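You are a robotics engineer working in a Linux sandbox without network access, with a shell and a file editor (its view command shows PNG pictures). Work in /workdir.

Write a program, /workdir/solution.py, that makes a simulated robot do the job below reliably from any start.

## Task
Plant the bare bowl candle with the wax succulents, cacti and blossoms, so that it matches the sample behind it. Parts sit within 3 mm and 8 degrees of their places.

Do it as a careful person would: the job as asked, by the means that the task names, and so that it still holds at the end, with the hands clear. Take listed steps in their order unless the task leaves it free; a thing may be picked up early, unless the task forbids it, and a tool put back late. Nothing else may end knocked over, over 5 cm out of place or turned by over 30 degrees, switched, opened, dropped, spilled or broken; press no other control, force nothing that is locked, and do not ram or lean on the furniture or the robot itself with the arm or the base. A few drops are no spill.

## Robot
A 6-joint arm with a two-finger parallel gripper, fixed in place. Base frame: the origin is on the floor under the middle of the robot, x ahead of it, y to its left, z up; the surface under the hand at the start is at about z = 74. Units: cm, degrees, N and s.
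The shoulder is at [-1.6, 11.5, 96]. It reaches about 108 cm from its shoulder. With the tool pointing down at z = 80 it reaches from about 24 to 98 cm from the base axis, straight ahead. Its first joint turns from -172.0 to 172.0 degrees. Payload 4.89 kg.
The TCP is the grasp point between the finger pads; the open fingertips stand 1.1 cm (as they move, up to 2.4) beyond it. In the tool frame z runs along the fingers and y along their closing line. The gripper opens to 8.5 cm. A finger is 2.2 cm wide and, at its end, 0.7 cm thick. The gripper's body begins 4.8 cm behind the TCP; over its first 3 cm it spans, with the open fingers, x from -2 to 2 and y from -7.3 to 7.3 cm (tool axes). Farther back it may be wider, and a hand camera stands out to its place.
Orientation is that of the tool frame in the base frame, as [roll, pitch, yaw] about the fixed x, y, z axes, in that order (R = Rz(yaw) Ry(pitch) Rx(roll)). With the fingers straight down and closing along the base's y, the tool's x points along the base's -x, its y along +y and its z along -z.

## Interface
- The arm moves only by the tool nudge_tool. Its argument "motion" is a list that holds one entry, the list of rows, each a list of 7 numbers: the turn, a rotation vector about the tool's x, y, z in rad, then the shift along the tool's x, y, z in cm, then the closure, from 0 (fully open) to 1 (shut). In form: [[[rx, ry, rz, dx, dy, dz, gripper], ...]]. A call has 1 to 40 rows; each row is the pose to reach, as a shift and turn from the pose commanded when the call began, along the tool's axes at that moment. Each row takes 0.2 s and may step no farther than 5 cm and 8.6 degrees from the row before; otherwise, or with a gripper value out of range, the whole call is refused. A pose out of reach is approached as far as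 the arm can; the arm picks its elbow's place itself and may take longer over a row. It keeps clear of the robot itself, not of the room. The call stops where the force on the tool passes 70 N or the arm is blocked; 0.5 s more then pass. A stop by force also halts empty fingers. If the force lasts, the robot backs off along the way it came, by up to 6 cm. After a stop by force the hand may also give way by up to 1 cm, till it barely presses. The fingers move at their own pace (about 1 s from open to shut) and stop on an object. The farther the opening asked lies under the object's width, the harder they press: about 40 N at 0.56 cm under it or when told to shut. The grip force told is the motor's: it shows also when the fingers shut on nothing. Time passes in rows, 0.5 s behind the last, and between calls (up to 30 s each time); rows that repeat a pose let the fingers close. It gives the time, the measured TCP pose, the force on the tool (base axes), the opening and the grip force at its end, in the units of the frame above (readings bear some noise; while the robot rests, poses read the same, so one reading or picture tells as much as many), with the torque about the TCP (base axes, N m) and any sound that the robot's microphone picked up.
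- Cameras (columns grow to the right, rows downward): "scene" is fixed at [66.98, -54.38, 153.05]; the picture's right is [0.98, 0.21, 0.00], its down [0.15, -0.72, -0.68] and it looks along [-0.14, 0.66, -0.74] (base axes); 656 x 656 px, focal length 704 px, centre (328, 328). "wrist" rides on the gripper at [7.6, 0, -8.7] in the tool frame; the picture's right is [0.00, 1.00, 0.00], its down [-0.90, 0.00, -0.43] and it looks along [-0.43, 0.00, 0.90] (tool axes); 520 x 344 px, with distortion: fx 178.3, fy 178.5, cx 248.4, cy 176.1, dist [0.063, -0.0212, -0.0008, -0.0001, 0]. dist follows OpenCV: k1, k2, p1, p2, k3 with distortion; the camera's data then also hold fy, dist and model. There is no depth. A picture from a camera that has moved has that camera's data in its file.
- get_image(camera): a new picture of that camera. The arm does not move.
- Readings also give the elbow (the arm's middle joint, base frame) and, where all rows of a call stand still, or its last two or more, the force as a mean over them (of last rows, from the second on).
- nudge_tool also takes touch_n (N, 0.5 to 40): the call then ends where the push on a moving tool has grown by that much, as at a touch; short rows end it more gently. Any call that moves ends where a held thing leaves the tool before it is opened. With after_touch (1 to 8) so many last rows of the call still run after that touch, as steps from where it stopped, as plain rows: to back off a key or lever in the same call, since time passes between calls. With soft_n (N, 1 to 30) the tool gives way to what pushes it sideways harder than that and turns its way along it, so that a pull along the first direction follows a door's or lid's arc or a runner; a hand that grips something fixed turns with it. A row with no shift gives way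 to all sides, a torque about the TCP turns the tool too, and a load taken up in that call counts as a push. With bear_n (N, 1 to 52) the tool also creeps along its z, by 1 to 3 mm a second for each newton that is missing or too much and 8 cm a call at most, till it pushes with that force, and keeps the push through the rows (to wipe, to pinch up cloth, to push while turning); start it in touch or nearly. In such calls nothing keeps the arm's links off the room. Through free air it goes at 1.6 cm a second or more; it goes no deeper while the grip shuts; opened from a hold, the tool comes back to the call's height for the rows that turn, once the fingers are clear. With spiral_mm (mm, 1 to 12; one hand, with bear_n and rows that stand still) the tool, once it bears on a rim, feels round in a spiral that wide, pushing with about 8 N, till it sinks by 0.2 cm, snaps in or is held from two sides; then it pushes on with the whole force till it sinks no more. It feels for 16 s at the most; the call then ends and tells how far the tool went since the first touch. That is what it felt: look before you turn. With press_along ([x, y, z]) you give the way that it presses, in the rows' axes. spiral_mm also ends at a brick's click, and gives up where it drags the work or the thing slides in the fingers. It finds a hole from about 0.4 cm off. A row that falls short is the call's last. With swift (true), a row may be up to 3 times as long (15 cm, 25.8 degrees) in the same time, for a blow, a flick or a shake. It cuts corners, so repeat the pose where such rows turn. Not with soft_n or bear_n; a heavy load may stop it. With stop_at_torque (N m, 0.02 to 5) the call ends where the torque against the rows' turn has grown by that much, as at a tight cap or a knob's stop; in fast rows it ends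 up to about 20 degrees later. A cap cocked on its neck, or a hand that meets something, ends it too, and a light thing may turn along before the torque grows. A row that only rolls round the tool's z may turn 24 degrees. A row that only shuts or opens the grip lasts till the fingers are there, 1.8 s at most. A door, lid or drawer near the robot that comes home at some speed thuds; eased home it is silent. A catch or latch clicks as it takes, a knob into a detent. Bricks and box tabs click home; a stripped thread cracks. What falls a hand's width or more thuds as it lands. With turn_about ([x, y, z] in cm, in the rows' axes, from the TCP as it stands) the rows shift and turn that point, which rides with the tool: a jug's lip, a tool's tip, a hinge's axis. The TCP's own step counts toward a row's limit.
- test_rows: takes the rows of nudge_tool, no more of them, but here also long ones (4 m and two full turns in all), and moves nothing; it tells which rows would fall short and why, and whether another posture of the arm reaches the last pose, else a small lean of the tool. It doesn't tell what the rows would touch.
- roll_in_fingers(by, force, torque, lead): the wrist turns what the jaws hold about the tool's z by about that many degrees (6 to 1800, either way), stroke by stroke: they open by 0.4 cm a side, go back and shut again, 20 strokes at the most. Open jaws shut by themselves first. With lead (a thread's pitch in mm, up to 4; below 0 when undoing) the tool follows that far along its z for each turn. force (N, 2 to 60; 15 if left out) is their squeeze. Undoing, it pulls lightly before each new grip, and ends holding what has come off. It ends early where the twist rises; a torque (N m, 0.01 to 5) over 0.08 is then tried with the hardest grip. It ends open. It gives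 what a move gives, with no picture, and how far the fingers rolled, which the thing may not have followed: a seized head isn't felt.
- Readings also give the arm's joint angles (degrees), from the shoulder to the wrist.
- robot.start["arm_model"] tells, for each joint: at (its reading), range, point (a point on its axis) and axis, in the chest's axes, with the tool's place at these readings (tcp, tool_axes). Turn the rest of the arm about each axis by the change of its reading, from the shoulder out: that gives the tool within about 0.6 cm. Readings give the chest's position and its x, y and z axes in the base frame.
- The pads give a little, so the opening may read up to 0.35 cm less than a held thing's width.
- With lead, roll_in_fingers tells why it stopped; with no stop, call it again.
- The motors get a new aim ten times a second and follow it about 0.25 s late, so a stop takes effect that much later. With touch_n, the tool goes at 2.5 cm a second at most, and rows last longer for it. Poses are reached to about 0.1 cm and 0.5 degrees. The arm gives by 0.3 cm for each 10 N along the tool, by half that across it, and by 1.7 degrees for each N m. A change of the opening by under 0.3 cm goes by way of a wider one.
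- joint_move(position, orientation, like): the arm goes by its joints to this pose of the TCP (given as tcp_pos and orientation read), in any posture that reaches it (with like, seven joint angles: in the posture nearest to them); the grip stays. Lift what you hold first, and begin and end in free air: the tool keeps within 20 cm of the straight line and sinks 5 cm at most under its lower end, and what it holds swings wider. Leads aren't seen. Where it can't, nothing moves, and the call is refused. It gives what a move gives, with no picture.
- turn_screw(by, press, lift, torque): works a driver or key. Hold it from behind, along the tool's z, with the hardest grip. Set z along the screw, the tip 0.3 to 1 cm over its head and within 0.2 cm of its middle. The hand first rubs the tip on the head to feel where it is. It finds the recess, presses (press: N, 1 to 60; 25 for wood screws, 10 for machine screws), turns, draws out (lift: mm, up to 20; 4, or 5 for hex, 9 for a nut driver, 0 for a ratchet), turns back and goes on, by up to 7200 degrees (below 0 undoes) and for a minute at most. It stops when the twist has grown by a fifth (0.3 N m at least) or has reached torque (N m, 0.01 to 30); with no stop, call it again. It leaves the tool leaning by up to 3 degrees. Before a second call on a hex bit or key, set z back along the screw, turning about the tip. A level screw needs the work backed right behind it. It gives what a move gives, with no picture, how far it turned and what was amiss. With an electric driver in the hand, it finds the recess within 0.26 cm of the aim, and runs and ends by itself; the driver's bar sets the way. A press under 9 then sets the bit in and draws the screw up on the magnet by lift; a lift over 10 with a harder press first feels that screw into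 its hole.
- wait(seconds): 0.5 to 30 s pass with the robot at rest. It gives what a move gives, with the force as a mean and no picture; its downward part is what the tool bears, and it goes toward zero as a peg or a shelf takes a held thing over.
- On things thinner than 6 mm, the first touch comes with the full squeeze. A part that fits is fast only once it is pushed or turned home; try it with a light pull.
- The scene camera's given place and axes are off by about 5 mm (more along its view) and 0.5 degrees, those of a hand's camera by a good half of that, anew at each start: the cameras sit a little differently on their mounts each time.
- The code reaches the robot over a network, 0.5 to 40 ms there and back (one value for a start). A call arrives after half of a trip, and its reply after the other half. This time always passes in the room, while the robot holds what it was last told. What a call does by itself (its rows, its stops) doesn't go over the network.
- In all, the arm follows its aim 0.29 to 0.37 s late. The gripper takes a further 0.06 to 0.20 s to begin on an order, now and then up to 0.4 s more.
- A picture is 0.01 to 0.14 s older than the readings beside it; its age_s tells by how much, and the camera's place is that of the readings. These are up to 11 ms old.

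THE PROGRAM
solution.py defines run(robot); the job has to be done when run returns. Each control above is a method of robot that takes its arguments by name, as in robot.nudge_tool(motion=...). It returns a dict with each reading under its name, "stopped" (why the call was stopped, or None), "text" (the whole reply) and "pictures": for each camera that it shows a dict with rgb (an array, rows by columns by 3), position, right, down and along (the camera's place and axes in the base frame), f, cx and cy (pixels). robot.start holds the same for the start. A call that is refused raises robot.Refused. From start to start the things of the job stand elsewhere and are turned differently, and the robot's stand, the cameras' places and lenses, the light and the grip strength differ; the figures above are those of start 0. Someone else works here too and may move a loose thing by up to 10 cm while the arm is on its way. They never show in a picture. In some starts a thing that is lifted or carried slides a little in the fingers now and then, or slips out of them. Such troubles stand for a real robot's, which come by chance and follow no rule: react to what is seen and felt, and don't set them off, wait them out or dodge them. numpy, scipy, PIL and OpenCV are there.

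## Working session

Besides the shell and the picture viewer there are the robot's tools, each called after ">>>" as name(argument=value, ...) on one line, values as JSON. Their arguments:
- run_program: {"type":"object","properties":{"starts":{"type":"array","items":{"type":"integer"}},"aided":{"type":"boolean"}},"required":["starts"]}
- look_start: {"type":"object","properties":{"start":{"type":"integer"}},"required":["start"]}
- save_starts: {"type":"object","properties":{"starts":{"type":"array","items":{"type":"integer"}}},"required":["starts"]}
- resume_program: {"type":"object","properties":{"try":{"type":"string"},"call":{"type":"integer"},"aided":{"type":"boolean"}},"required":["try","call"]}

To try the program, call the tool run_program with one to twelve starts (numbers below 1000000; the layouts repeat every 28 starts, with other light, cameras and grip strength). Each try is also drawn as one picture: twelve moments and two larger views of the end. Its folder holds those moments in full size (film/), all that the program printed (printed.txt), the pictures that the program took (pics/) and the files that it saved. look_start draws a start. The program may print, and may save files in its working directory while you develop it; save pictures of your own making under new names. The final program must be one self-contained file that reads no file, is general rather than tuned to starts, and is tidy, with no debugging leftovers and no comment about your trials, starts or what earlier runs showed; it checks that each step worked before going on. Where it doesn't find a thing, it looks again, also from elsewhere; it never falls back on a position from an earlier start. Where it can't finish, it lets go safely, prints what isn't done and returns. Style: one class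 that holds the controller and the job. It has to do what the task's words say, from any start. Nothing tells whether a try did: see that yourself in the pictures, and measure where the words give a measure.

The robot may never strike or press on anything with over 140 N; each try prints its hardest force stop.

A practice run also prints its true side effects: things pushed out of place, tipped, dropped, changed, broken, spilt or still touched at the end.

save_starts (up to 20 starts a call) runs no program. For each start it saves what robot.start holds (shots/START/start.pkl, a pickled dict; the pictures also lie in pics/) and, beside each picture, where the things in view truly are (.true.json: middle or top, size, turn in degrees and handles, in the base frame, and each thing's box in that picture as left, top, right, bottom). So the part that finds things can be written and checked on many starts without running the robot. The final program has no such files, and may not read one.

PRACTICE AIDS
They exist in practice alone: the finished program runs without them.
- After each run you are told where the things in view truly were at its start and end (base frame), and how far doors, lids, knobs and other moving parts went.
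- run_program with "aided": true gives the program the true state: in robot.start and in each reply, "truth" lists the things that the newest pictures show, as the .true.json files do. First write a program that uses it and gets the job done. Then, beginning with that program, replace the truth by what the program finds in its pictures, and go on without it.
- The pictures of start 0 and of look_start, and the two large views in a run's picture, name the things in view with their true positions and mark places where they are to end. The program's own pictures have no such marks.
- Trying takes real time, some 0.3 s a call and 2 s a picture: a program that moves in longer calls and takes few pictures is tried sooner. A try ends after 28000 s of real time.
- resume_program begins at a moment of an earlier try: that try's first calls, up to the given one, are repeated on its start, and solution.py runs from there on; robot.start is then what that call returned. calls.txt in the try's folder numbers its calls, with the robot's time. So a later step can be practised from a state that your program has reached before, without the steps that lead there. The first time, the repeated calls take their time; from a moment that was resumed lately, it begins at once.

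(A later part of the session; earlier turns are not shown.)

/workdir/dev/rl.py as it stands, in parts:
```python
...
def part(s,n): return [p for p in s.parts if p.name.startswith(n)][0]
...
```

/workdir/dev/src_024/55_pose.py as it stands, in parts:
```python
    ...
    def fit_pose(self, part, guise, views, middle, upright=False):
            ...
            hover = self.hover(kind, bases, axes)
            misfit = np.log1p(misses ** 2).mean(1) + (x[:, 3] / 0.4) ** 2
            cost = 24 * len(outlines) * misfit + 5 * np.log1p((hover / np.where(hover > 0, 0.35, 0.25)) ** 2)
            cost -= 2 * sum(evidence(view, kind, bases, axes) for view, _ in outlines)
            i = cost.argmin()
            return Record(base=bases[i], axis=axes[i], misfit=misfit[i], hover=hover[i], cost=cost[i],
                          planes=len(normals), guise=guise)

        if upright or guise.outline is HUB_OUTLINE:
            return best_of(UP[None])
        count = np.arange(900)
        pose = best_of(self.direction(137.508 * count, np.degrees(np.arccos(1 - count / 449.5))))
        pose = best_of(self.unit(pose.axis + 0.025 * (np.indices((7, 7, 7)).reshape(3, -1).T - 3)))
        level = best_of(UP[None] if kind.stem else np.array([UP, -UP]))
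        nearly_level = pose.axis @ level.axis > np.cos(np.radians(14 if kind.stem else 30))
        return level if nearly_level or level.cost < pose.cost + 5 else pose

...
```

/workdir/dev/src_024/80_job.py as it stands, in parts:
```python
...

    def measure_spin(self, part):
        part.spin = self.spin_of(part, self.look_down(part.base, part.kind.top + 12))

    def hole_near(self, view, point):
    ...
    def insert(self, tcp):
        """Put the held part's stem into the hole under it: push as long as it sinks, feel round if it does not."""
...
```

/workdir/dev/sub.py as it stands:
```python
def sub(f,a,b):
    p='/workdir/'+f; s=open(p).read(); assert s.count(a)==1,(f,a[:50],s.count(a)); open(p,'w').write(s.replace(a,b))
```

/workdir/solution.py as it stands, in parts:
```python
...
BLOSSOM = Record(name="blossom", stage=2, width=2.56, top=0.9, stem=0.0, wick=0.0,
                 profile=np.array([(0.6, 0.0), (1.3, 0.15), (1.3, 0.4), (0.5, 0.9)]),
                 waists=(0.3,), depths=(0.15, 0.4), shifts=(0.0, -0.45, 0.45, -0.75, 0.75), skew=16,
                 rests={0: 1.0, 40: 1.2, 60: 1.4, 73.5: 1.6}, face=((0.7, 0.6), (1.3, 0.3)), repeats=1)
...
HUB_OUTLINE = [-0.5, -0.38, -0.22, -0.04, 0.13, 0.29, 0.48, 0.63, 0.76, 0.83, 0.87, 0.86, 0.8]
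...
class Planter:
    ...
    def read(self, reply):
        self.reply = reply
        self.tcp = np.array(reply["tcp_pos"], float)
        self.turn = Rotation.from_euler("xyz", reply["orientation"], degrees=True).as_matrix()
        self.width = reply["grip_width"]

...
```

```bash
cd /workdir; cat src/30_arm.py src/40_camera.py src/50_colour.py
```

```text
class Planter:
    """Controller and job."""

    def __init__(self, robot):
        self.robot = robot
        self.base = np.array(robot.start["arm_model"]["point"][0]) + robot.start["chest position"]
        self.read(robot.start)
        self.aim, self.aim_turn, self.wanted_turn = self.tcp, self.turn, self.turn
        self.opening = FULL_OPENING
        self.camera_fix, self.gains = np.zeros(6), np.ones(3)
        self.origin, self.axes = None, np.eye(3)
        self.bowl_shift, self.bowl_twist = np.zeros(3), 0.0
        self.sample = None
        self.held = None
        self.parts = [self.make_part(*entry) for entry in PARTS]

    @staticmethod
    def make_part(colour, kind, outline):
        """The record of a part; its guises are the coloured shapes by which it is known in pictures."""
        shapes = [("yellow", HUB_OUTLINE)] * (colour == "white") + [(colour, outline)]
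        guises = [Record(colour=hue, outline=shape, reach=0.55 + 1.2 * np.hypot(shape[6], 0.4 * kind.top))
                  for hue, shape in shapes]
        return Record(name=f"{colour} {kind.name}", colour=colour, kind=kind, guises=guises, guise=guises[0],
                      hole=None, carrier=None, pattern=None, base=None, axis=UP, spin=0.0,
                      done=False, moves=0, doubts=0, twists=0, missed=[])

    # ------------------------------------------------------------------ geometry

    @staticmethod
    def unit(v):
        return v / np.maximum(np.linalg.norm(v, axis=-1, keepdims=True), 1e-9)

    @staticmethod
    def wrap(angle):
        return (angle + 180.0) % 360.0 - 180.0

    @staticmethod
    def bearing(v):
        return float(np.degrees(np.arctan2(v[1], v[0])))

    @staticmethod
    def direction(heading, tilt=90.0):
        """Unit vector that is tilted from the vertical toward a heading."""
        h, t = np.broadcast_arrays(np.radians(heading), np.radians(tilt))
        return np.stack([np.cos(h) * np.sin(t), np.sin(h) * np.sin(t), np.cos(t)], -1)

    @staticmethod
    def tilt_of(axis):
        return float(np.degrees(np.arccos(np.clip(axis[2], -1, 1))))

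    def frame(self, heading, lean):
        """Tool axes: the camera's side faces the heading and the hand leans toward it."""
        heading, lean = np.broadcast_arrays(heading, lean)
        return np.stack([self.direction(heading, lean + 90.0), self.direction(heading - 90.0),
                         -self.direction(heading, lean)], -1)

    def attitude(self, turn):
        """Heading and lean of tool axes."""
        return self.bearing(turn[:, 1]) + 90.0, float(np.degrees(np.arctan2(-turn[2, 0], -turn[2, 2])))

    def to_world(self, kit_point):
        return self.origin + np.asarray(kit_point, float) @ self.axes.T

    def to_kit(self, point):
        return (np.asarray(point, float) - self.origin) @ self.axes

    def homeward(self, point):
        """The heading that puts the last joint in the middle of its range."""
        d = np.asarray(point)[:2] - self.base[:2]
        return self.bearing(-d) - np.degrees(np.arcsin(SIDE_OFFSET / max(np.hypot(*d), 15.0)))

    # ------------------------------------------------------------------ arm

    def posture(self, tcp, turn, spare=0.6):
        """For poses of the tool: if they are in reach, the last joint's angle, the wrist's links."""
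        wrist = tcp - TOOL_LENGTH * turn[..., 2]
        d = wrist - self.base
        reach = np.hypot(d[..., 0], d[..., 1])
        swing = np.arctan2(d[..., 1], d[..., 0]) - np.arcsin(SIDE_OFFSET / np.maximum(reach, SIDE_OFFSET))
        side = self.direction(np.degrees(swing) + 90.0)
        link = self.unit(np.cross(turn[..., 2], side))
        bend = np.degrees(np.arccos(np.clip((turn[..., 2] * side).sum(-1), -1, 1)))
        middle = wrist - WRIST_OFFSET * link
        inner = middle - SIDE_OFFSET * side
        span = np.linalg.norm(inner - self.base, axis=-1)
        roll = np.degrees(np.arctan2((link * turn[..., 1]).sum(-1), -(link * turn[..., 0]).sum(-1)))
        fine = (reach > 28.0) & (bend > 24.0) & (bend < 148.0) & (np.abs(roll) < 168.0) \
            & (span > 24.0) & (span < UPPER_ARM + FOREARM - spare)
        return Record(fine=fine, roll=roll, links=np.stack([wrist, middle, inner], -2))

    def within_reach(self, tcp, turn):
        """The nearest point on the line to the base that the tool reaches with these axes."""
        shifts = np.outer(np.arange(0, 40, 0.5), [1, -1]).reshape(-1, 1)
        points = tcp + shifts * self.direction(self.bearing(self.base - tcp))
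        return points[self.posture(points, turn, spare=1.0).fine.argmax()]

    def read(self, reply):
        self.reply = reply
        self.tcp = np.array(reply["tcp_pos"], float)
        self.turn = Rotation.from_euler("xyz", reply["orientation"], degrees=True).as_matrix()
        self.width = reply["grip_width"]

    def leg(self, start, goal, step):
        """Poses along a straight line; the hand turns the way that the last joint allows."""
        (p0, turn0), (p1, turn1) = start, goal
        (h0, l0), (h1, l1) = self.attitude(turn0), self.attitude(turn1)
        home0, home1 = self.homeward(p0), self.homeward(p1)
        rough = self.wrap(home1 - home0) - (self.posture(p1, turn1).roll - self.posture(p0, turn0).roll)
        swing = rough + self.wrap(h1 - h0 - rough)
        count = int(np.ceil(max(np.linalg.norm(p1 - p0) / step, np.hypot(swing, l1 - l0) / 7.9, 1)))
        return [(p0 + s * (p1 - p0), self.frame(h0 + s * swing, l0 + s * (l1 - l0)))
                for s in np.arange(1, count + 1) / count]

    def follow(self, poses, **options):
        """Run through the poses; False if the arm was stopped or fell short.

        Rows count from the commanded pose, which is tracked as the aim and drawn toward the readings.
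        """
        closure = float(np.clip(1 - self.opening / FULL_OPENING, 0, 1))
        for first in range(0, len(poses), 39):
            batch = poses[first:first + 39]
            rows = [[*map(float, Rotation.from_matrix(self.aim_turn.T @ turn).as_rotvec()),
                     *map(float, self.aim_turn.T @ (p - self.aim)), closure] for p, turn in batch + batch[-1:]]
            self.read(self.robot.nudge_tool(motion=[rows], **options))
            end, end_turn = batch[-1]
            offset, twist = self.tcp - end, Rotation.from_matrix(end_turn.T @ self.turn).as_rotvec()
            short = self.reply["stopped"] or "bear_n" in options \
                or np.linalg.norm(offset) > 1.5 or np.linalg.norm(twist) > 0.06
            gain = 1.0 if short or np.linalg.norm(offset) > 0.25 else 0.4
            self.aim, self.aim_turn = end + gain * offset, end_turn @ Rotation.from_rotvec(gain * twist).as_matrix()
            self.wanted_turn = end_turn
            if short:
                if np.linalg.norm(twist) > 0.06:
                    self.wanted_turn = self.turn
                return False
        return True

    def move(self, tcp, turn=None, step=4.6, rest=0, **options):
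        goal = (np.asarray(tcp, float), self.wanted_turn if turn is None else turn)
        poses = self.leg((self.aim, self.aim_turn), goal, step)
        return self.follow(poses + poses[-1:] * rest, **options)

    def stay(self, rows, **options):
        wanted_turn = self.wanted_turn
        self.follow([(self.aim, self.aim_turn)] * rows, **options)
        self.wanted_turn = wanted_turn

    def unfold(self):
        """Get out of a posture in which the arm is stuck: rise, then go by the joints to an upright pose."""
        level = self.origin[2] + 24
        self.move(np.r_[self.aim[:2], max(level, self.aim[2])], step=2.0)
        place = self.base + 55 * self.direction(self.bearing(self.aim - self.base))
        place[2], turn = level + 4, self.frame(self.homeward(place), 0)
        if self.tcp[2] < level - 10:
            raise RuntimeError("the arm is stuck")
        angles = Rotation.from_matrix(turn).as_euler("xyz", degrees=True)
        like = [self.bearing(place - self.base), *self.robot.start["joint angles"][1:6], 0.0]
        self.read(self.robot.joint_move(position=place.tolist(), orientation=angles.tolist(), like=like))
        self.aim, self.aim_turn, self.wanted_turn = self.tcp, self.turn, turn

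    # ------------------------------------------------------------------ cameras

    def make_view(self, picture, on_hand):
        view = Record(rgb=np.ascontiguousarray(picture["rgb"]), on_hand=on_hand,
                      told_place=np.array(picture["position"], float),
                      told_axes=np.column_stack([picture[k] for k in ("right", "down", "along")]),
                      focal=np.array([picture["f"], picture.get("fy", picture["f"])], float),
                      centre=np.array([picture["cx"], picture["cy"]], float),
                      dist=np.array(picture.get("dist", np.zeros(5)), float),
                      maps=None, blobs={})
        return self.fix_view(view, self.camera_fix if on_hand else np.zeros(6))

    @staticmethod
    def fix_view(view, fix):
        view.place = view.told_place + view.told_axes @ fix[:3]
        view.axes = view.told_axes @ Rotation.from_rotvec(fix[3:]).as_matrix()
        return view

    def look(self, camera="wrist"):
        return self.make_view(self.robot.get_image(camera=camera)["pictures"][camera], camera == "wrist")

    @staticmethod
    def project(view, points):
        q = (np.asarray(points, float) - view.place) @ view.axes
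        xy = np.clip(q[..., :2] / np.maximum(q[..., 2:], 0.5), -2.0, 2.0)
        x, y, r2 = xy[..., 0], xy[..., 1], (xy ** 2).sum(-1)
        k1, k2, p1, p2, k3 = view.dist
        r2 = np.minimum(r2, 3.2)
        gain = 1 + r2 * (k1 + r2 * (k2 + r2 * k3))
        return view.centre + view.focal * np.stack([x * gain + 2 * p1 * x * y + p2 * (r2 + 2 * x * x),
                                                    y * gain + 2 * p2 * x * y + p1 * (r2 + 2 * y * y)], -1)

    def rays(self, view, pixels):
        matrix = np.array([[view.focal[0], 0, view.centre[0]], [0, view.focal[1], view.centre[1]], [0, 0, 1]])
        xy = cv2.undistortPoints(np.asarray(pixels, float).reshape(-1, 1, 2), matrix, view.dist)[:, 0]
        return self.unit(np.c_[xy, np.ones(len(xy))] @ view.axes.T)

    def on_level(self, view, pixels, z):
        rays = self.rays(view, pixels)
        return view.place + rays * ((z - view.place[2]) / np.minimum(rays[:, 2:], -0.05))

    @staticmethod
    def sample_image(image, pixels):
        """Values of an image at pixel positions; zero outside it."""
        flat = np.asarray(pixels, np.float32).reshape(-1, 2)
        padded = np.vstack([flat, np.zeros((-len(flat) % 256, 2), np.float32)]).reshape(-1, 256, 2)
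        values = cv2.remap(image, padded, None, cv2.INTER_LINEAR).reshape((-1,) + image.shape[2:])
        return values[:len(flat)].reshape(np.shape(pixels)[:-1] + image.shape[2:])

    def aim_camera(self, target, heading, lean, distance):
        turn = self.frame(heading, lean)
        return target - turn @ (CAMERA_AXIS * distance + CAMERA_PLACE), turn

    # ------------------------------------------------------------------ the bowl

    @staticmethod
    def dark_spots(view):
        """Centres of small dark spots on a bright, even ground."""
        grey = cv2.GaussianBlur(view.rgb.astype(np.float32).mean(2), (0, 0), 0.6)
        ground = cv2.morphologyEx(grey, cv2.MORPH_CLOSE, cv2.getStructuringElement(cv2.MORPH_ELLIPSE, (15, 15)))
        depth = np.clip(1 - grey / np.maximum(ground, 1.0) - 0.18, 0, None)
        count, labels, stats, _ = cv2.connectedComponentsWithStats((depth > 0).astype(np.uint8))
        spots = []
        for i in range(1, count):
            x, y, w, h, area = stats[i]
            if area < 3 or max(w, h) > 16 or max(w, h) > 2.4 * min(w, h) or min(x, y) < 3:
                continue
            around = grey[y - 3:y + h + 3, x - 3:x + w + 3]
            border = np.r_[around[0], around[-1], around[:, 0], around[:, -1]]
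            weight = depth[y:y + h, x:x + w] * (labels[y:y + h, x:x + w] == i)
            if around.shape == (h + 6, w + 6) and border.min() > max(0.72 * border.max(), 60) and weight.max() > 0.08:
                spots.append([x + weight.sum(0) @ np.arange(w) / weight.sum(),
                              y + weight.sum(1) @ np.arange(h) / weight.sum()])
        return np.array(spots).reshape(-1, 2)

    def hole_pattern(self, middle, heading):
        """The eight holes of the ring, then the middle one."""
        return np.vstack([middle + RING_RADIUS * self.direction(heading + 22.5 + 45 * np.arange(8)), middle])

    def holes(self):
        """The holes of the bowl as it now stands."""
        return self.hole_pattern(self.origin + self.bowl_shift, self.bearing(self.axes[:, 0]) + self.bowl_twist)

    def match_holes(self, view, z):
        """The bowl's middle and heading if the view shows its pattern of holes, else None."""
        spots = self.dark_spots(view)
        if len(spots) < 6:
            return None
        points = self.on_level(view, spots, z)
        best = None
        for middle in points:
            offsets = points - middle
            radii = np.linalg.norm(offsets, axis=1)
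            for i in np.flatnonzero(np.abs(radii / RING_RADIUS - 1) < 0.2):
                heading = self.bearing(offsets[i]) - 22.5
                holes = self.hole_pattern(np.zeros(3), heading) * radii[i] / RING_RADIUS
                gaps = np.linalg.norm(holes[:, None] - offsets[None], axis=2).min(1)
                score = np.clip(1 - (gaps / 0.7) ** 2, 0, None).sum()
                if score > 5.2 and (best is None or score > best.score):
                    best = Record(score=score, middle=middle, heading=heading)
        return best

    def find_bowl(self):
        """Find the bowl roughly: in the fixed camera, else with the hand's from several places."""
        found = self.match_holes(self.look("scene"), WAX_LEVEL)
        for swing in (0, 35, -35, 70, -70):
            if found:
                break
            place = self.base + 52 * self.direction(swing) + 13 * UP
            self.move(place, self.frame(self.homeward(place), 0), rest=1)
            found = self.match_holes(self.look(), WAX_LEVEL) or self.match_holes(self.look("scene"), WAX_LEVEL)
        if not found:
            raise RuntimeError("the bare bowl was not found")
        return found.middle

    def view_holes(self, middle, swing):
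        """Look at the bowl from several sides: its rough place and heading, and the holes seen in each view."""
        home = self.homeward(middle) + swing
        sights, heading = [], None
        for swing, lean, distance in ((0, 0, 30), (-75, 0, 22), (-20, -22, 24), (70, 0, 22), (15, 24, 25)):
            tcp, turn = self.aim_camera(middle, home + swing, lean, distance)
            if not self.posture(tcp, turn).fine or not self.move(tcp, turn, rest=2):
                continue
            view = self.look()
            found = self.match_holes(view, middle[2])
            if found:
                heading = found.heading if heading is None else heading
                middle = found.middle
                spots = self.dark_spots(view)
                holes = self.project(view, self.hole_pattern(middle, heading))
                gaps = np.linalg.norm(holes[:, None] - spots[None], axis=2)
                seen = np.flatnonzero(gaps.min(1) < 12)
                sights.append(Record(view=view, holes=seen, spots=spots[gaps.argmin(1)[seen]]))
        return middle, heading, sights

    def calibrate(self):
        """Fit the bowl's place and the hand camera's mount to the holes as seen from several sides."""
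        def misses(x):
            holes = self.hole_pattern(x[:3], x[3])
            errors = [(self.project(self.fix_view(s.view, x[4:]), holes[s.holes]) - s.spots).ravel() for s in sights]
            return np.concatenate(errors + [0.1 * x[4:] / [0.3, 0.3, 0.3, 0.006, 0.006, 0.006]])

        for swing in (0, 25, -25):
            middle, heading, sights = self.view_holes(self.find_bowl(), swing)
            if len(sights) < 3:
                continue
            fit = least_squares(misses, np.r_[middle, heading, np.zeros(6)], loss="soft_l1", f_scale=0.3)
            if np.percentile(np.abs(fit.fun), 90) < 0.8:
                self.origin, self.camera_fix = fit.x[:3] - 0.05 * UP, fit.x[4:]
                views = [self.fix_view(sight.view, self.camera_fix) for sight in sights]
                self.orient_board(views, fit.x[3])
                self.balance_white(views)
                return views
        raise RuntimeError("the hand camera could not be calibrated on the holes of the bowl")

    def orient_board(self, views, heading):
        """Of the headings that the holes allow, take the one that fits the board's long side."""
        along = np.r_[np.linspace(-32, -13, 14), np.linspace(13, 32, 14)]
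        inside = np.array([(x, y, BOARD_TOP) for x in (-11.5, -4, 4, 10.5) for y in along])
        outside = np.array([(x, y, TABLE_TOP) for x in (-20, -16, 16) for y in along])
        best = None
        for candidate in heading + 45 * np.arange(8):
            if abs(self.wrap(candidate - self.bearing(self.origin - self.base))) > 90:
                continue
            self.axes = Rotation.from_euler("z", candidate, degrees=True).as_matrix()
            green = []
            for points in (inside, outside):
                rgb = np.vstack([self.sample_image(v.rgb, self.project(v, self.to_world(points))) for v in views])
                rgb = rgb[rgb.max(1) > 60].astype(float)
                green.append(np.mean(np.clip((2 * rgb[:, 1] - rgb[:, 0] - rgb[:, 2]) / rgb.sum(1), -0.1, 0.15)))
            if best is None or green[1] - green[0] > best[0]:
                best = green[1] - green[0], self.axes
        self.axes = best[1]

    # ------------------------------------------------------------------ colours

    def balance_white(self, views):
        """Take the camera's colour cast from the bare wax."""
        ring = self.origin + 3.6 * self.direction(np.arange(0, 360, 10))
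        rgb = np.vstack([self.sample_image(v.rgb, self.project(v, ring)) for v in views]).astype(float)
        rgb = rgb[(rgb.max(1) < 250) & (rgb.min(1) > 60)]
        if len(rgb) > 10:
            gains = WAX_COLOUR / np.median(rgb / rgb.mean(1, keepdims=True), axis=0)
            self.gains = np.clip(gains / gains.mean(), 0.88, 1.12)

    @staticmethod
    def without_threads(mask):
        core = cv2.erode(mask.astype(np.uint8), np.ones((3, 3), np.uint8))
        return mask & (cv2.dilate(core, np.ones((5, 5), np.uint8)) > 0)

    def maps(self, view):
        """For each pixel: the number of its colour (or CLAY, DARK, -1), and how white, yellow and pale it is."""
        if view.maps is None:
            tint = (view.rgb * (self.gains if view.on_hand else 1.0) / 255).astype(np.float32)
            smooth = cv2.GaussianBlur(tint, (0, 0), 0.6)
            hue, saturation, value = cv2.split(cv2.cvtColor(smooth, cv2.COLOR_RGB2HSV))
            labels = np.full(hue.shape, -1, np.int8)
            labels[(hue > 6) & (hue < 20) & (saturation > 0.36)] = CLAY
            labels[value < 0.2] = DARK
            for i, (low, high, least) in enumerate(COLOURS.values()):
                in_range = (hue - low) % 360 < high - low
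                labels[self.without_threads(in_range & (saturation > least) & (saturation * value > 0.055))] = i
            smooth = cv2.GaussianBlur(tint, (0, 0), 0.9)
            red, green, blue = cv2.split(smooth / (smooth.sum(2, keepdims=True) + 0.02))
            white = (np.abs(red - blue - 0.016) < 0.016) & (np.abs(2 * green - red - blue - 0.006) < 0.012)
            yellow = cv2.dilate(np.minimum(red, green) - blue, np.ones((3, 3), np.uint8)) > 0.09
            chroma = tint / (tint.sum(2, keepdims=True) + 0.02)
            strangeness = np.minimum(np.linalg.norm(chroma - WAX_COLOUR / WAX_COLOUR.sum(), axis=2), 0.2)
            view.maps = Record(labels=labels, white=self.without_threads(white & (value > 0.3)),
                               yellow=yellow.astype(np.float32),
                               pale=(0.05 * np.log(tint.mean(2) + 0.05) - strangeness).astype(np.float32))
        return view.maps

    def mask(self, view, colour):
        maps = self.maps(view)
        return maps.white if colour == "white" else maps.labels == list(COLOURS).index(colour)

    def blobs(self, view, colour):
        """The patches of a colour: their rays, mean ray and solid angle."""
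        if colour not in view.blobs:
            mask = self.mask(view, colour).astype(np.uint8)
            count, patches = cv2.connectedComponents(cv2.morphologyEx(mask, cv2.MORPH_CLOSE, np.ones((3, 3))))
            pixels = np.argwhere(mask)[:, ::-1]
            numbers = patches[mask > 0]
            view.blobs[colour] = []
            for i in range(1, count):
                if 9 <= np.count_nonzero(numbers == i) < 30000:
                    rays = self.rays(view, pixels[numbers == i])
                    weights = (rays @ view.axes[:, 2]) ** 3 / view.focal.prod()
                    view.blobs[colour].append(Record(rays=rays, ray=self.unit(weights @ rays), extent=weights.sum()))
        return view.blobs[colour]

    @staticmethod
    def off_ray(view, rays, point):
        """How far rays pass from a point."""
        return np.linalg.norm(np.cross(rays, point - view.place), axis=-1)

    def outline(self, view, colour, middle, reach):
        """Normals of planes through the camera that touch a part where nothing hides it."""
        if (middle - view.place) @ view.axes[:, 2] < 3:
            return np.zeros((0, 3))
        near = [b for b in self.blobs(view, colour) if self.off_ray(view, b.rays, middle).min() < 0.6 * reach]
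        near = [b for b in near if b.extent > 0.12 * max(other.extent for other in near)]
        if not near:
            return np.zeros((0, 3))
        rays = np.vstack([b.rays for b in near])
        rays = rays[self.off_ray(view, rays, middle) < reach]
        ahead = self.unit(rays.mean(0))
        right = self.unit(np.cross(view.axes[:, 1], ahead))
        ways = self.direction(np.arange(0, 360, 15))[:, :2] @ np.array([right, np.cross(ahead, right)])
        slopes = rays @ ways.T / (rays @ ahead)[:, None]
        edges = rays[slopes.argmax(0)]
        distance = np.linalg.norm(middle - view.place)
        free = self.off_ray(view, edges, middle) < reach - 0.15
        labels, own = self.maps(view).labels, self.mask(view, colour)
        for steps in (2, 3.5):
            beyond = edges + ways * steps / view.focal[0]
            x, y = np.round(self.project(view, view.place + distance * beyond)).astype(int).T
            inside = (x >= 0) & (y >= 0) & (x < labels.shape[1]) & (y < labels.shape[0])
            label = labels[y * inside, x * inside]
            free &= inside & ((label < 0) | own[y * inside, x * inside] | ((label == DARK) & (steps < 3)))
        return self.unit(ways - ahead * slopes.max(0)[:, None])[free]
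```

```bash
cd /workdir; cat src/60_room.py src/70_plan.py src/99_run.py; cat dev/sub.py
```

```text
    # ------------------------------------------------------------------ what is in the way

    @staticmethod
    def solid(base, axis, profile):
        """A convex body of revolution, bounded by cones that touch its profile."""
        profile = np.asarray(profile, float)
        height = (profile[:, 1].min() + profile[:, 1].max()) / 2
        return Record(base=base, axis=axis, bounds=(profile @ CONES).max(0), middle=base + height * axis,
                      size=np.linalg.norm(profile - [0, height], axis=1).max())

    @staticmethod
    def distance(solid, points):
        offsets = points - solid.base
        heights = offsets @ solid.axis
        radii = np.sqrt(np.maximum((offsets ** 2).sum(-1) - heights ** 2, 0))
        return (np.stack([radii, heights], -1) @ CONES - solid.bounds).max(-1)

    @staticmethod
    def box_distance(points, low, high):
        outside = np.maximum(np.subtract(low, points), points - high)
        return np.linalg.norm(np.maximum(outside, 0), axis=-1) + np.minimum(outside.max(-1), 0)

    def part_solids(self, without):
        """The parts whose places are known; stems and wicks are thickened."""
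        solids = []
        for part in self.parts:
            if part is not without and part.base is not None:
                pin = [(0.35, -part.kind.stem), (0.35, part.kind.top + part.kind.wick)]
                solids += [self.solid(part.base, part.axis, profile) for profile in (part.kind.profile, pin)]
        return solids

    def stand_solids(self, extra_height=0.0):
        """The holders and posts on the board."""
        stands = ((HOLDERS, HOLDER_RADIUS, HOLDER_TOP), (POSTS, POST_RADIUS, POST_TOP))
        return [self.solid(self.to_world([*place, 0]), UP, [(radius, BOARD_TOP), (radius, top + extra_height)])
                for places, radius, top in stands for place in places]

    def room_at(self, points, without=None):
        """How far points are from the table, the kit, the sample and the parts; 8 at the most."""
        kit = self.to_kit(points)
        radii = np.linalg.norm((points - self.origin - self.bowl_shift)[:, :2], axis=1)
        gaps = [kit[:, 2] - TABLE_TOP, TABLE_X[1] - kit[:, 0], TABLE_Y[1] - np.abs(kit[:, 1]),
                self.box_distance(kit, (BOARD_X[0], BOARD_Y[0], -9), (BOARD_X[1], BOARD_Y[1], BOARD_TOP)),
                self.box_distance(np.c_[radii, kit[:, 2]], (-BOWL_RADIUS, -9), (BOWL_RADIUS, 0)),
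                self.box_distance(np.c_[radii, kit[:, 2]], (WAX_RADIUS + 0.15, -9), (BOWL_RADIUS, BOWL_TOP - 0.1))]
        solids = self.part_solids(without) + self.stand_solids()
        if self.sample:
            solids.append(self.solid(self.sample.middle, UP, [(10.1, -4.3), (10.1, 1), (8.3, 4.8), (1.5, 8)]))
            square = (points - self.sample.middle) @ self.frame(self.sample.heading, 0) * [1, 1, -1]
            gaps.append(self.box_distance(square, (-PLINTH_HALF, -PLINTH_HALF, -20),
                                          (PLINTH_HALF, PLINTH_HALF, PLINTH_TOP - SAMPLE_WAX)))
        gaps = np.minimum(np.min(gaps, axis=0), 8.0)
        for solid in solids:
            near = np.flatnonzero(np.linalg.norm(points - solid.middle, axis=1) - solid.size < gaps)
            gaps[near] = np.minimum(gaps[near], self.distance(solid, points[near]))
        return gaps

    @staticmethod
    def fingertip(opening):
        """How far the fingertips stand beyond the TCP."""
        return np.interp(opening, (0, 2, 3.6, 5, 7, 8.5), (2.4, 2.38, 2.27, 2.07, 1.6, 1.1))

    def hand(self, opening):
        """Balls (x, y, z, radius) in the tool's axes that stand for the hand."""
        inner, tip = opening / 2, self.fingertip(max(opening - 2 * FINGER_ROOM, 0))
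        side = [(x, y, tip - back, 0.0) for x in (-1.1, 0, 1.1) for y in (inner, inner + 0.75)
                for back in (0, 0.9, 1.9, 3.0)]
        side += [(x, inner + y, tip - back, 0.0) for x in (-0.7, 0.7)
                 for y, back in ((1.1, 0.8), (1.3, 1.5), (1.4, 2.6))]
        side += [(x, inner + y, tip - back, 1.05) for x in (-0.5, 0.5) for y, back in ((1.0, 4.7), (2.2, 5.0))]
        side += [(0, 0.45 * inner + 3.4, -6.2, 2.1), (0, 1.9, -6.8, 2.1)]
        side += [(-4.3, 0.8, -9.7, 1.8), (-4.3, 0.8, -11.5, 1.8)]
        body = [(8.1, 0, -9.8, 2.1), (5.5, 0, -11, 1.8), (0, 0, -11, 4.0), (0, 0, -15, 4.2), (0, 0, -19, 4.8)]
        return np.vstack([side, np.multiply(side, [1, -1, 1, 1]), body])

    def clearance(self, tcps, turns, balls, without=None, lifts=(0.0,)):
        """For each pose the least gap round the balls and the wrist, also when lifted; -9 if out of reach."""
        gaps = np.full(len(tcps), 8.0)
        for lift in lifts:
            some = np.flatnonzero(gaps > -0.8)
            places = tcps[some] + lift * UP
            arm = self.posture(places, turns[some])
            hands = places[:, None] + balls[:, :3] @ turns[some].transpose(0, 2, 1)
            points = np.concatenate([hands, arm.links - np.outer([0, 0.5, 1.5], UP)], 1)
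            room = self.room_at(points.reshape(-1, 3), without).reshape(points.shape[:2])
            least = (room - np.r_[balls[:, 3], 6.5, 7.0, 7.5] + np.where(room < 8, 0, 8)).min(1)
            gaps[some] = np.where(arm.fine, np.minimum(gaps[some], least), -9.0)
        return gaps

    def travel(self, tcp, turn):
        """Rise, cross over as low as is safe, and sink to a pose; False if there is no way or the arm was stopped."""
        balls = np.vstack([self.hand(self.opening), self.hand(self.width)])
        part = self.held.part if self.held else None
        if part:
            heights = np.linspace(0, part.kind.top, 4)[:, None]
            balls = np.vstack([balls, np.c_[self.held.base + heights * self.held.axis, np.full(4, 1.9)]])
        start, goal = (self.aim, self.aim_turn), (tcp, turn)
        routes = []
        for rise in (0, 2.5, 5, 8, 12, 17, 24):
            for straighten in (False, True):
                level = max(self.aim[2], tcp[2]) + rise
                turns = [self.aim_turn, turn]
                if straighten:
                    turns[1:1] = [self.frame(self.homeward(p), 0) for p in (self.aim, tcp)]
                places = [self.aim] * (len(turns) // 2) + [tcp] * (len(turns) // 2)
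                stops = [(self.within_reach(np.r_[p[:2], level], t), t) for p, t in zip(places, turns)]
                way = stops[:1] + [pose for pair in zip(stops, stops[1:]) for pose in self.leg(*pair, 1.5)]
                lack = 1.8 - np.minimum(self.clearance(*map(np.array, zip(*way)), balls, part), 1.8)
                routes.append(Record(stops=[start] + stops + [goal], gap=1.8 - lack.max(),
                                     cost=lack.max() + 0.5 * lack.mean() + 0.01 * rise + 0.2 * straighten))
            route = min(routes, key=lambda route: route.cost)
            if route.cost < 0.01 * (rise + 1):
                break
        if route.gap < min(self.clearance(*map(np.array, zip(start, goal)), balls, part).min(), 0) - 0.5:
            return False
        poses = []
        for a, b in zip(route.stops, route.stops[1:]):
            if np.abs(a[0] - b[0]).max() > 0.05 or np.abs(a[1] - b[1]).max() > 0.005:
                poses += self.leg(a, b, 3.2 if part else 4.4) + [b]
        return self.follow(poses + [goal])

    # ------------------------------------------------------------------ planning

    @staticmethod
    def worth(gap):
        """What a gap round the hand is worth: the first millimetres count most."""
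        return np.interp(gap, (-9.0, -0.03, 0.15, 0.5, 1.5), (-355.0, -3.95, -1.3, -0.3, 0.0))

    def seat(self, part):
        """Where the base of a part belongs."""
        if part.carrier:
            return np.r_[part.carrier.base[:2], self.origin[2] + part.carrier.kind.top]
        return self.holes()[part.hole]

    def rate_grips(self, part, turns, heights, waists):
        """The TCPs that put a part's waist at given places in the hand, the gaps round the hand and their worth."""
        tcps = part.base + np.outer(heights, part.axis) - (turns @ waists[..., None])[..., 0]
        gaps = self.clearance(tcps, turns, self.hand(part.kind.width + 2 * FINGER_ROOM), part, (0, 1.2, 2.6, HOVER))
        worths = self.worth(gaps) - (self.posture(tcps, turns).roll / 300) ** 2
        return tcps, gaps, worths - 2.5 * sum((turns * turn).sum((1, 2)) > 2.85 for turn in part.missed)

    def holds(self, part):
        """Ways to grip a part, best first: one for each lean, depth and slant of the part in the hand."""
        kind, standing = part.kind, part.axis[2] == 1
        leans, heights = (LEANS[np.abs(LEANS) < 30], kind.waists[:1]) if standing else (LEANS, kind.waists)
        headings = self.bearing(part.axis) + np.arange(0, 360, 15)
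        grid = np.reshape(np.meshgrid(headings, leans, heights, kind.depths, kind.shifts), (5, -1))
        skew = np.degrees(np.arcsin(np.clip(np.abs(self.direction(grid[0] - 90) @ part.axis), 0, 1)))
        heading, lean, height, depth, shift, skew = np.vstack([grid, skew])[:, skew <= kind.skew]
        turns = self.frame(heading, lean)
        waists = np.c_[shift, 0 * shift, self.fingertip(kind.width) - depth]
        tcps, gaps, worths = self.rate_grips(part, turns, height, waists)
        slant = np.degrees(np.arctan2(self.direction(heading) @ part.axis, part.axis[2]))
        scores = worths - 0.9 * np.abs(shift) - 0.07 * np.minimum(skew, 36) - 0.3 * np.abs(height - kind.waists[0]) \
            - (1 + 1.5 * len(part.missed)) * (lean / 55) ** 2 - 0.06 * standing * np.abs(lean) \
            - (1.2 if standing else 3.0) * (kind.depths[-1] - depth)
        best = {}
        for i in np.argsort(-scores):
            if gaps[i] > -0.3:
                best.setdefault((lean[i], depth[i], round(slant[i] / 20), skew[i] < 8), Record(
                    tcp=tcps[i], turn=turns[i], heading=heading[i], lean=lean[i], height=height[i], waist=waists[i],
                    slant=slant[i], skew=skew[i], gap=gaps[i], worth=worths[i], score=scores[i]))
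        return list(best.values())

    def swung_holds(self, part, hold, headings):
        """A hold, swung round the upright part so that letting go at each heading leaves it turned as in the sample."""
        period = 360 / part.kind.repeats
        swings = (headings - part.spin - hold.heading + period / 2) % period - period / 2
        turns = self.frame(hold.heading + swings, hold.lean)
        return [Record(**{**vars(hold), "turn": turn, "tcp": tcp, "gap": gap, "worth": worth})
                for turn, tcp, gap, worth in zip(turns, *self.rate_grips(part, turns, hold.height, hold.waist))]

    def goals(self, part, hold):
        """What a hold is good for: kind of place, slant at release, and moves left after it."""
        kind, tilt = part.kind, self.tilt_of(part.axis)
        goals = [("seat", 0, 0)] if tilt == 0 else []
        if kind.stem and hold.skew < 8:
            goals.append(("holder", 0, 2 if tilt == 0 else 1))
        for rest, left in kind.rests.items():
            goals += [("table", sign * rest, left + 0.5 * (rest > tilt - 15)) for sign in (1, -1)]
        return goals + [("table", hold.slant, 4.5)]

    def places(self, part, hold, place, slant, aside):
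        """Where the gripped waist of a part could be put, and what each place is worth."""
        kind = part.kind
        if place == "seat":
            waists = self.seat(part)[None] + hold.height * UP
        elif place == "holder":
            waists = self.to_world([(x, y, HOLDER_TOP + hold.height) for x, y in HOLDERS])
        else:
            down = abs(np.sin(np.radians(slant))), -np.cos(np.radians(slant))
            height = TABLE_TOP + ((self.shape(kind) - [0, hold.height]) @ down).max() + 0.4 * (kind is BLOSSOM)
            waists = self.to_world([(x, y, height) for x in (-20, -26) for y in range(-30, 31, 10)])
        room = np.full(len(waists), 6.0)
        if not (place == "seat" and part.carrier):
            for solid in self.part_solids(part):
                for height in (0.8, kind.top - 0.8):
                    room = np.minimum(room, self.distance(solid, waists + (height - hold.height) * UP) - kind.width / 2)
        ways = np.linalg.norm(waists - part.base, axis=1)
        worths = 0.4 * np.minimum(room, 3 if place == "holder" else 6) - 0.01 * ways \
            - 0.05 * np.maximum(np.linalg.norm(waists - self.base, axis=1) - 75, 0)
        free = (room > (-0.2 if place == "seat" else 0.3)) & (ways > 16 * aside)
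        return waists[free], (worths - worths.max())[free]

    def plan(self, part, aside=False):
        """The best next move for a part: a hold and a place to let go of it; None if there is none.

        A part that is to go aside is taken well away; one that is in the hand already is laid on the table.
        """
        allowed = ["table"] if self.held else ["table", "holder"] if aside else ["table", "holder", "seat"]
        options = []
        for hold in [self.held.hold] if self.held else self.holds(part):
            for place, slant, left in self.goals(part, hold):
                lean = self.wrap(hold.lean - hold.slant + slant)
                if place in allowed and LEANS[0] <= lean <= LEANS[-1]:
                    options.append((hold.score - 3.5 * left - (lean / 55) ** 2, hold, place, slant, lean))
        best = None
        hand = self.hand(part.kind.width + 2 * FINGER_ROOM)
        swings = {"seat": np.arange(0, 360, 11.25), "holder": np.arange(0, 360, 30), "table": [90, -90, 65, -65]}
        for promise, hold, place, slant, lean in sorted(options, key=lambda option: -option[0])[:80]:
            if best and best.score > promise - 0.8:
                break
            waists, worths = self.places(part, hold, place, slant, aside)
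            if not len(waists):
                continue
            headings = np.tile(self.bearing(self.axes[:, 0]) + np.array(swings[place]), len(waists))
            waists, worths = np.repeat(waists, len(swings[place]), 0), np.repeat(worths, len(swings[place]))
            turns = self.frame(headings, lean)
            tcps = waists - turns @ hold.waist
            gaps = self.clearance(tcps, turns, hand, part, (0, 1.5, 3, HOVER + 1.5))
            scores = promise + worths + self.worth(gaps) - (self.posture(tcps, turns).roll / 300) ** 2
            if place == "table":
                regrips = self.frame(headings + 180 * (slant > 0), -54)
                scores -= 4 * (self.clearance(waists + UP - regrips @ hold.waist, regrips, hand, part) < 0.5)
            holds = [hold] * len(headings)
            if place == "seat":
                holds = self.swung_holds(part, hold, headings)
                scores += [swung.worth - hold.worth for swung in holds]
            i = scores.argmax()
            gap = min(holds[i].gap, gaps[i])
            if gap > -0.3 and (best is None or scores[i] > best.score):
                best = Record(hold=holds[i], place=place, waist=waists[i], turn=turns[i], gap=gap, score=scores[i])
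        return best

    def blocker(self, part, plan):
        """The neighbour that is best taken away first if a part or its place is hemmed in, else None."""
        if plan and plan.gap > 0.1 and (plan.place == "seat" or part.axis[2] < 1):
            return None
        spots = [self.middle_of(part)] + [self.seat(part)] * (self.tilt_of(part.axis) == 0)
        choices = []
        for other in self.uncovered([p for p in self.parts if p is not part and p.base is not None]):
            distance = np.linalg.norm(spots - self.middle_of(other), axis=1).min()
            if distance > 12 or other is part.carrier or other.moves >= MOST_MOVES:
                continue
            base, other.base = other.base, None
            freed = self.plan(part)
            other.base = base
            gain = (freed.score if freed else -40.0) - (plan.score if plan else -40.0)
            removal = self.plan(other, aside=True) if gain > 0.6 + other.done or not plan else None
            if removal and (not plan or removal.gap > min(plan.gap, 0.1) - 0.02):
                choices.append((gain + self.worth(removal.gap) - other.done - 0.2 * distance, other))
        return max(choices, key=lambda choice: choice[0])[1] if choices else None


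def run(robot):
    Planter(robot).run()
def sub(f,a,b):
    p='/workdir/'+f; s=open(p).read(); assert s.count(a)==1,(f,a[:50],s.count(a)); open(p,'w').write(s.replace(a,b))
```

```bash
cd /workdir; python3 - <<'E'
import sys; sys.path.insert(0,'dev')
from sub import sub
sub('src/55_pose.py',"if upright or guise.outline is HUB_OUTLINE:","if upright or guise.outline is HUB_OUTLINE or (part.done and kind is BLOSSOM):")
sub('src/80_job.py','''    def measure_spin(self, part):
''','''    def measure_spin(self, part):
        """Look down on an upright part and note how far its turn differs from the sample's."""
''')
E
./build.sh; cp -r src dev/src_025; cp solution.py dev/solution_025.py
python3 - <<'E'
import ast,re,collections
s=open('/workdir/solution.py').read(); t=ast.parse(s)
names=[n.id for a in t.body if isinstance(a,ast.Assign) for n in ast.walk(a) if isinstance(n,ast.Name) and isinstance(n.ctx,ast.Store)]
print('unused consts',[n for n in names if len(re.findall(r'\b'+n+r'\b',s))<2])
fs=[f.name for c in t.body if isinstance(c,ast.ClassDef) for f in c.body if isinstance(f,ast.FunctionDef)]
print('unused methods',[n for n in fs if len(re.findall(r'\b'+n+r'\b',s))<2])
for c in t.body:
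    if isinstance(c,ast.ClassDef):
        for f in c.body:
            if isinstance(f,ast.FunctionDef):
                st={n.id for n in ast.walk(f) if isinstance(n,ast.Name) and isinstance(n.ctx,ast.Store)}|{a.arg for a in f.args.args}
                ld={n.id for n in ast.walk(f) if isinstance(n,ast.Name) and isinstance(n.ctx,ast.Load)}
                if st-ld-{'_','self'}: print(f.name,st-ld)
print(max(map(len,s.splitlines())),len(s.splitlines()), 'truth' in s, 'open(' in s)
E
```

```text
unused consts []
unused methods ['__init__']
120 1428 False False
```

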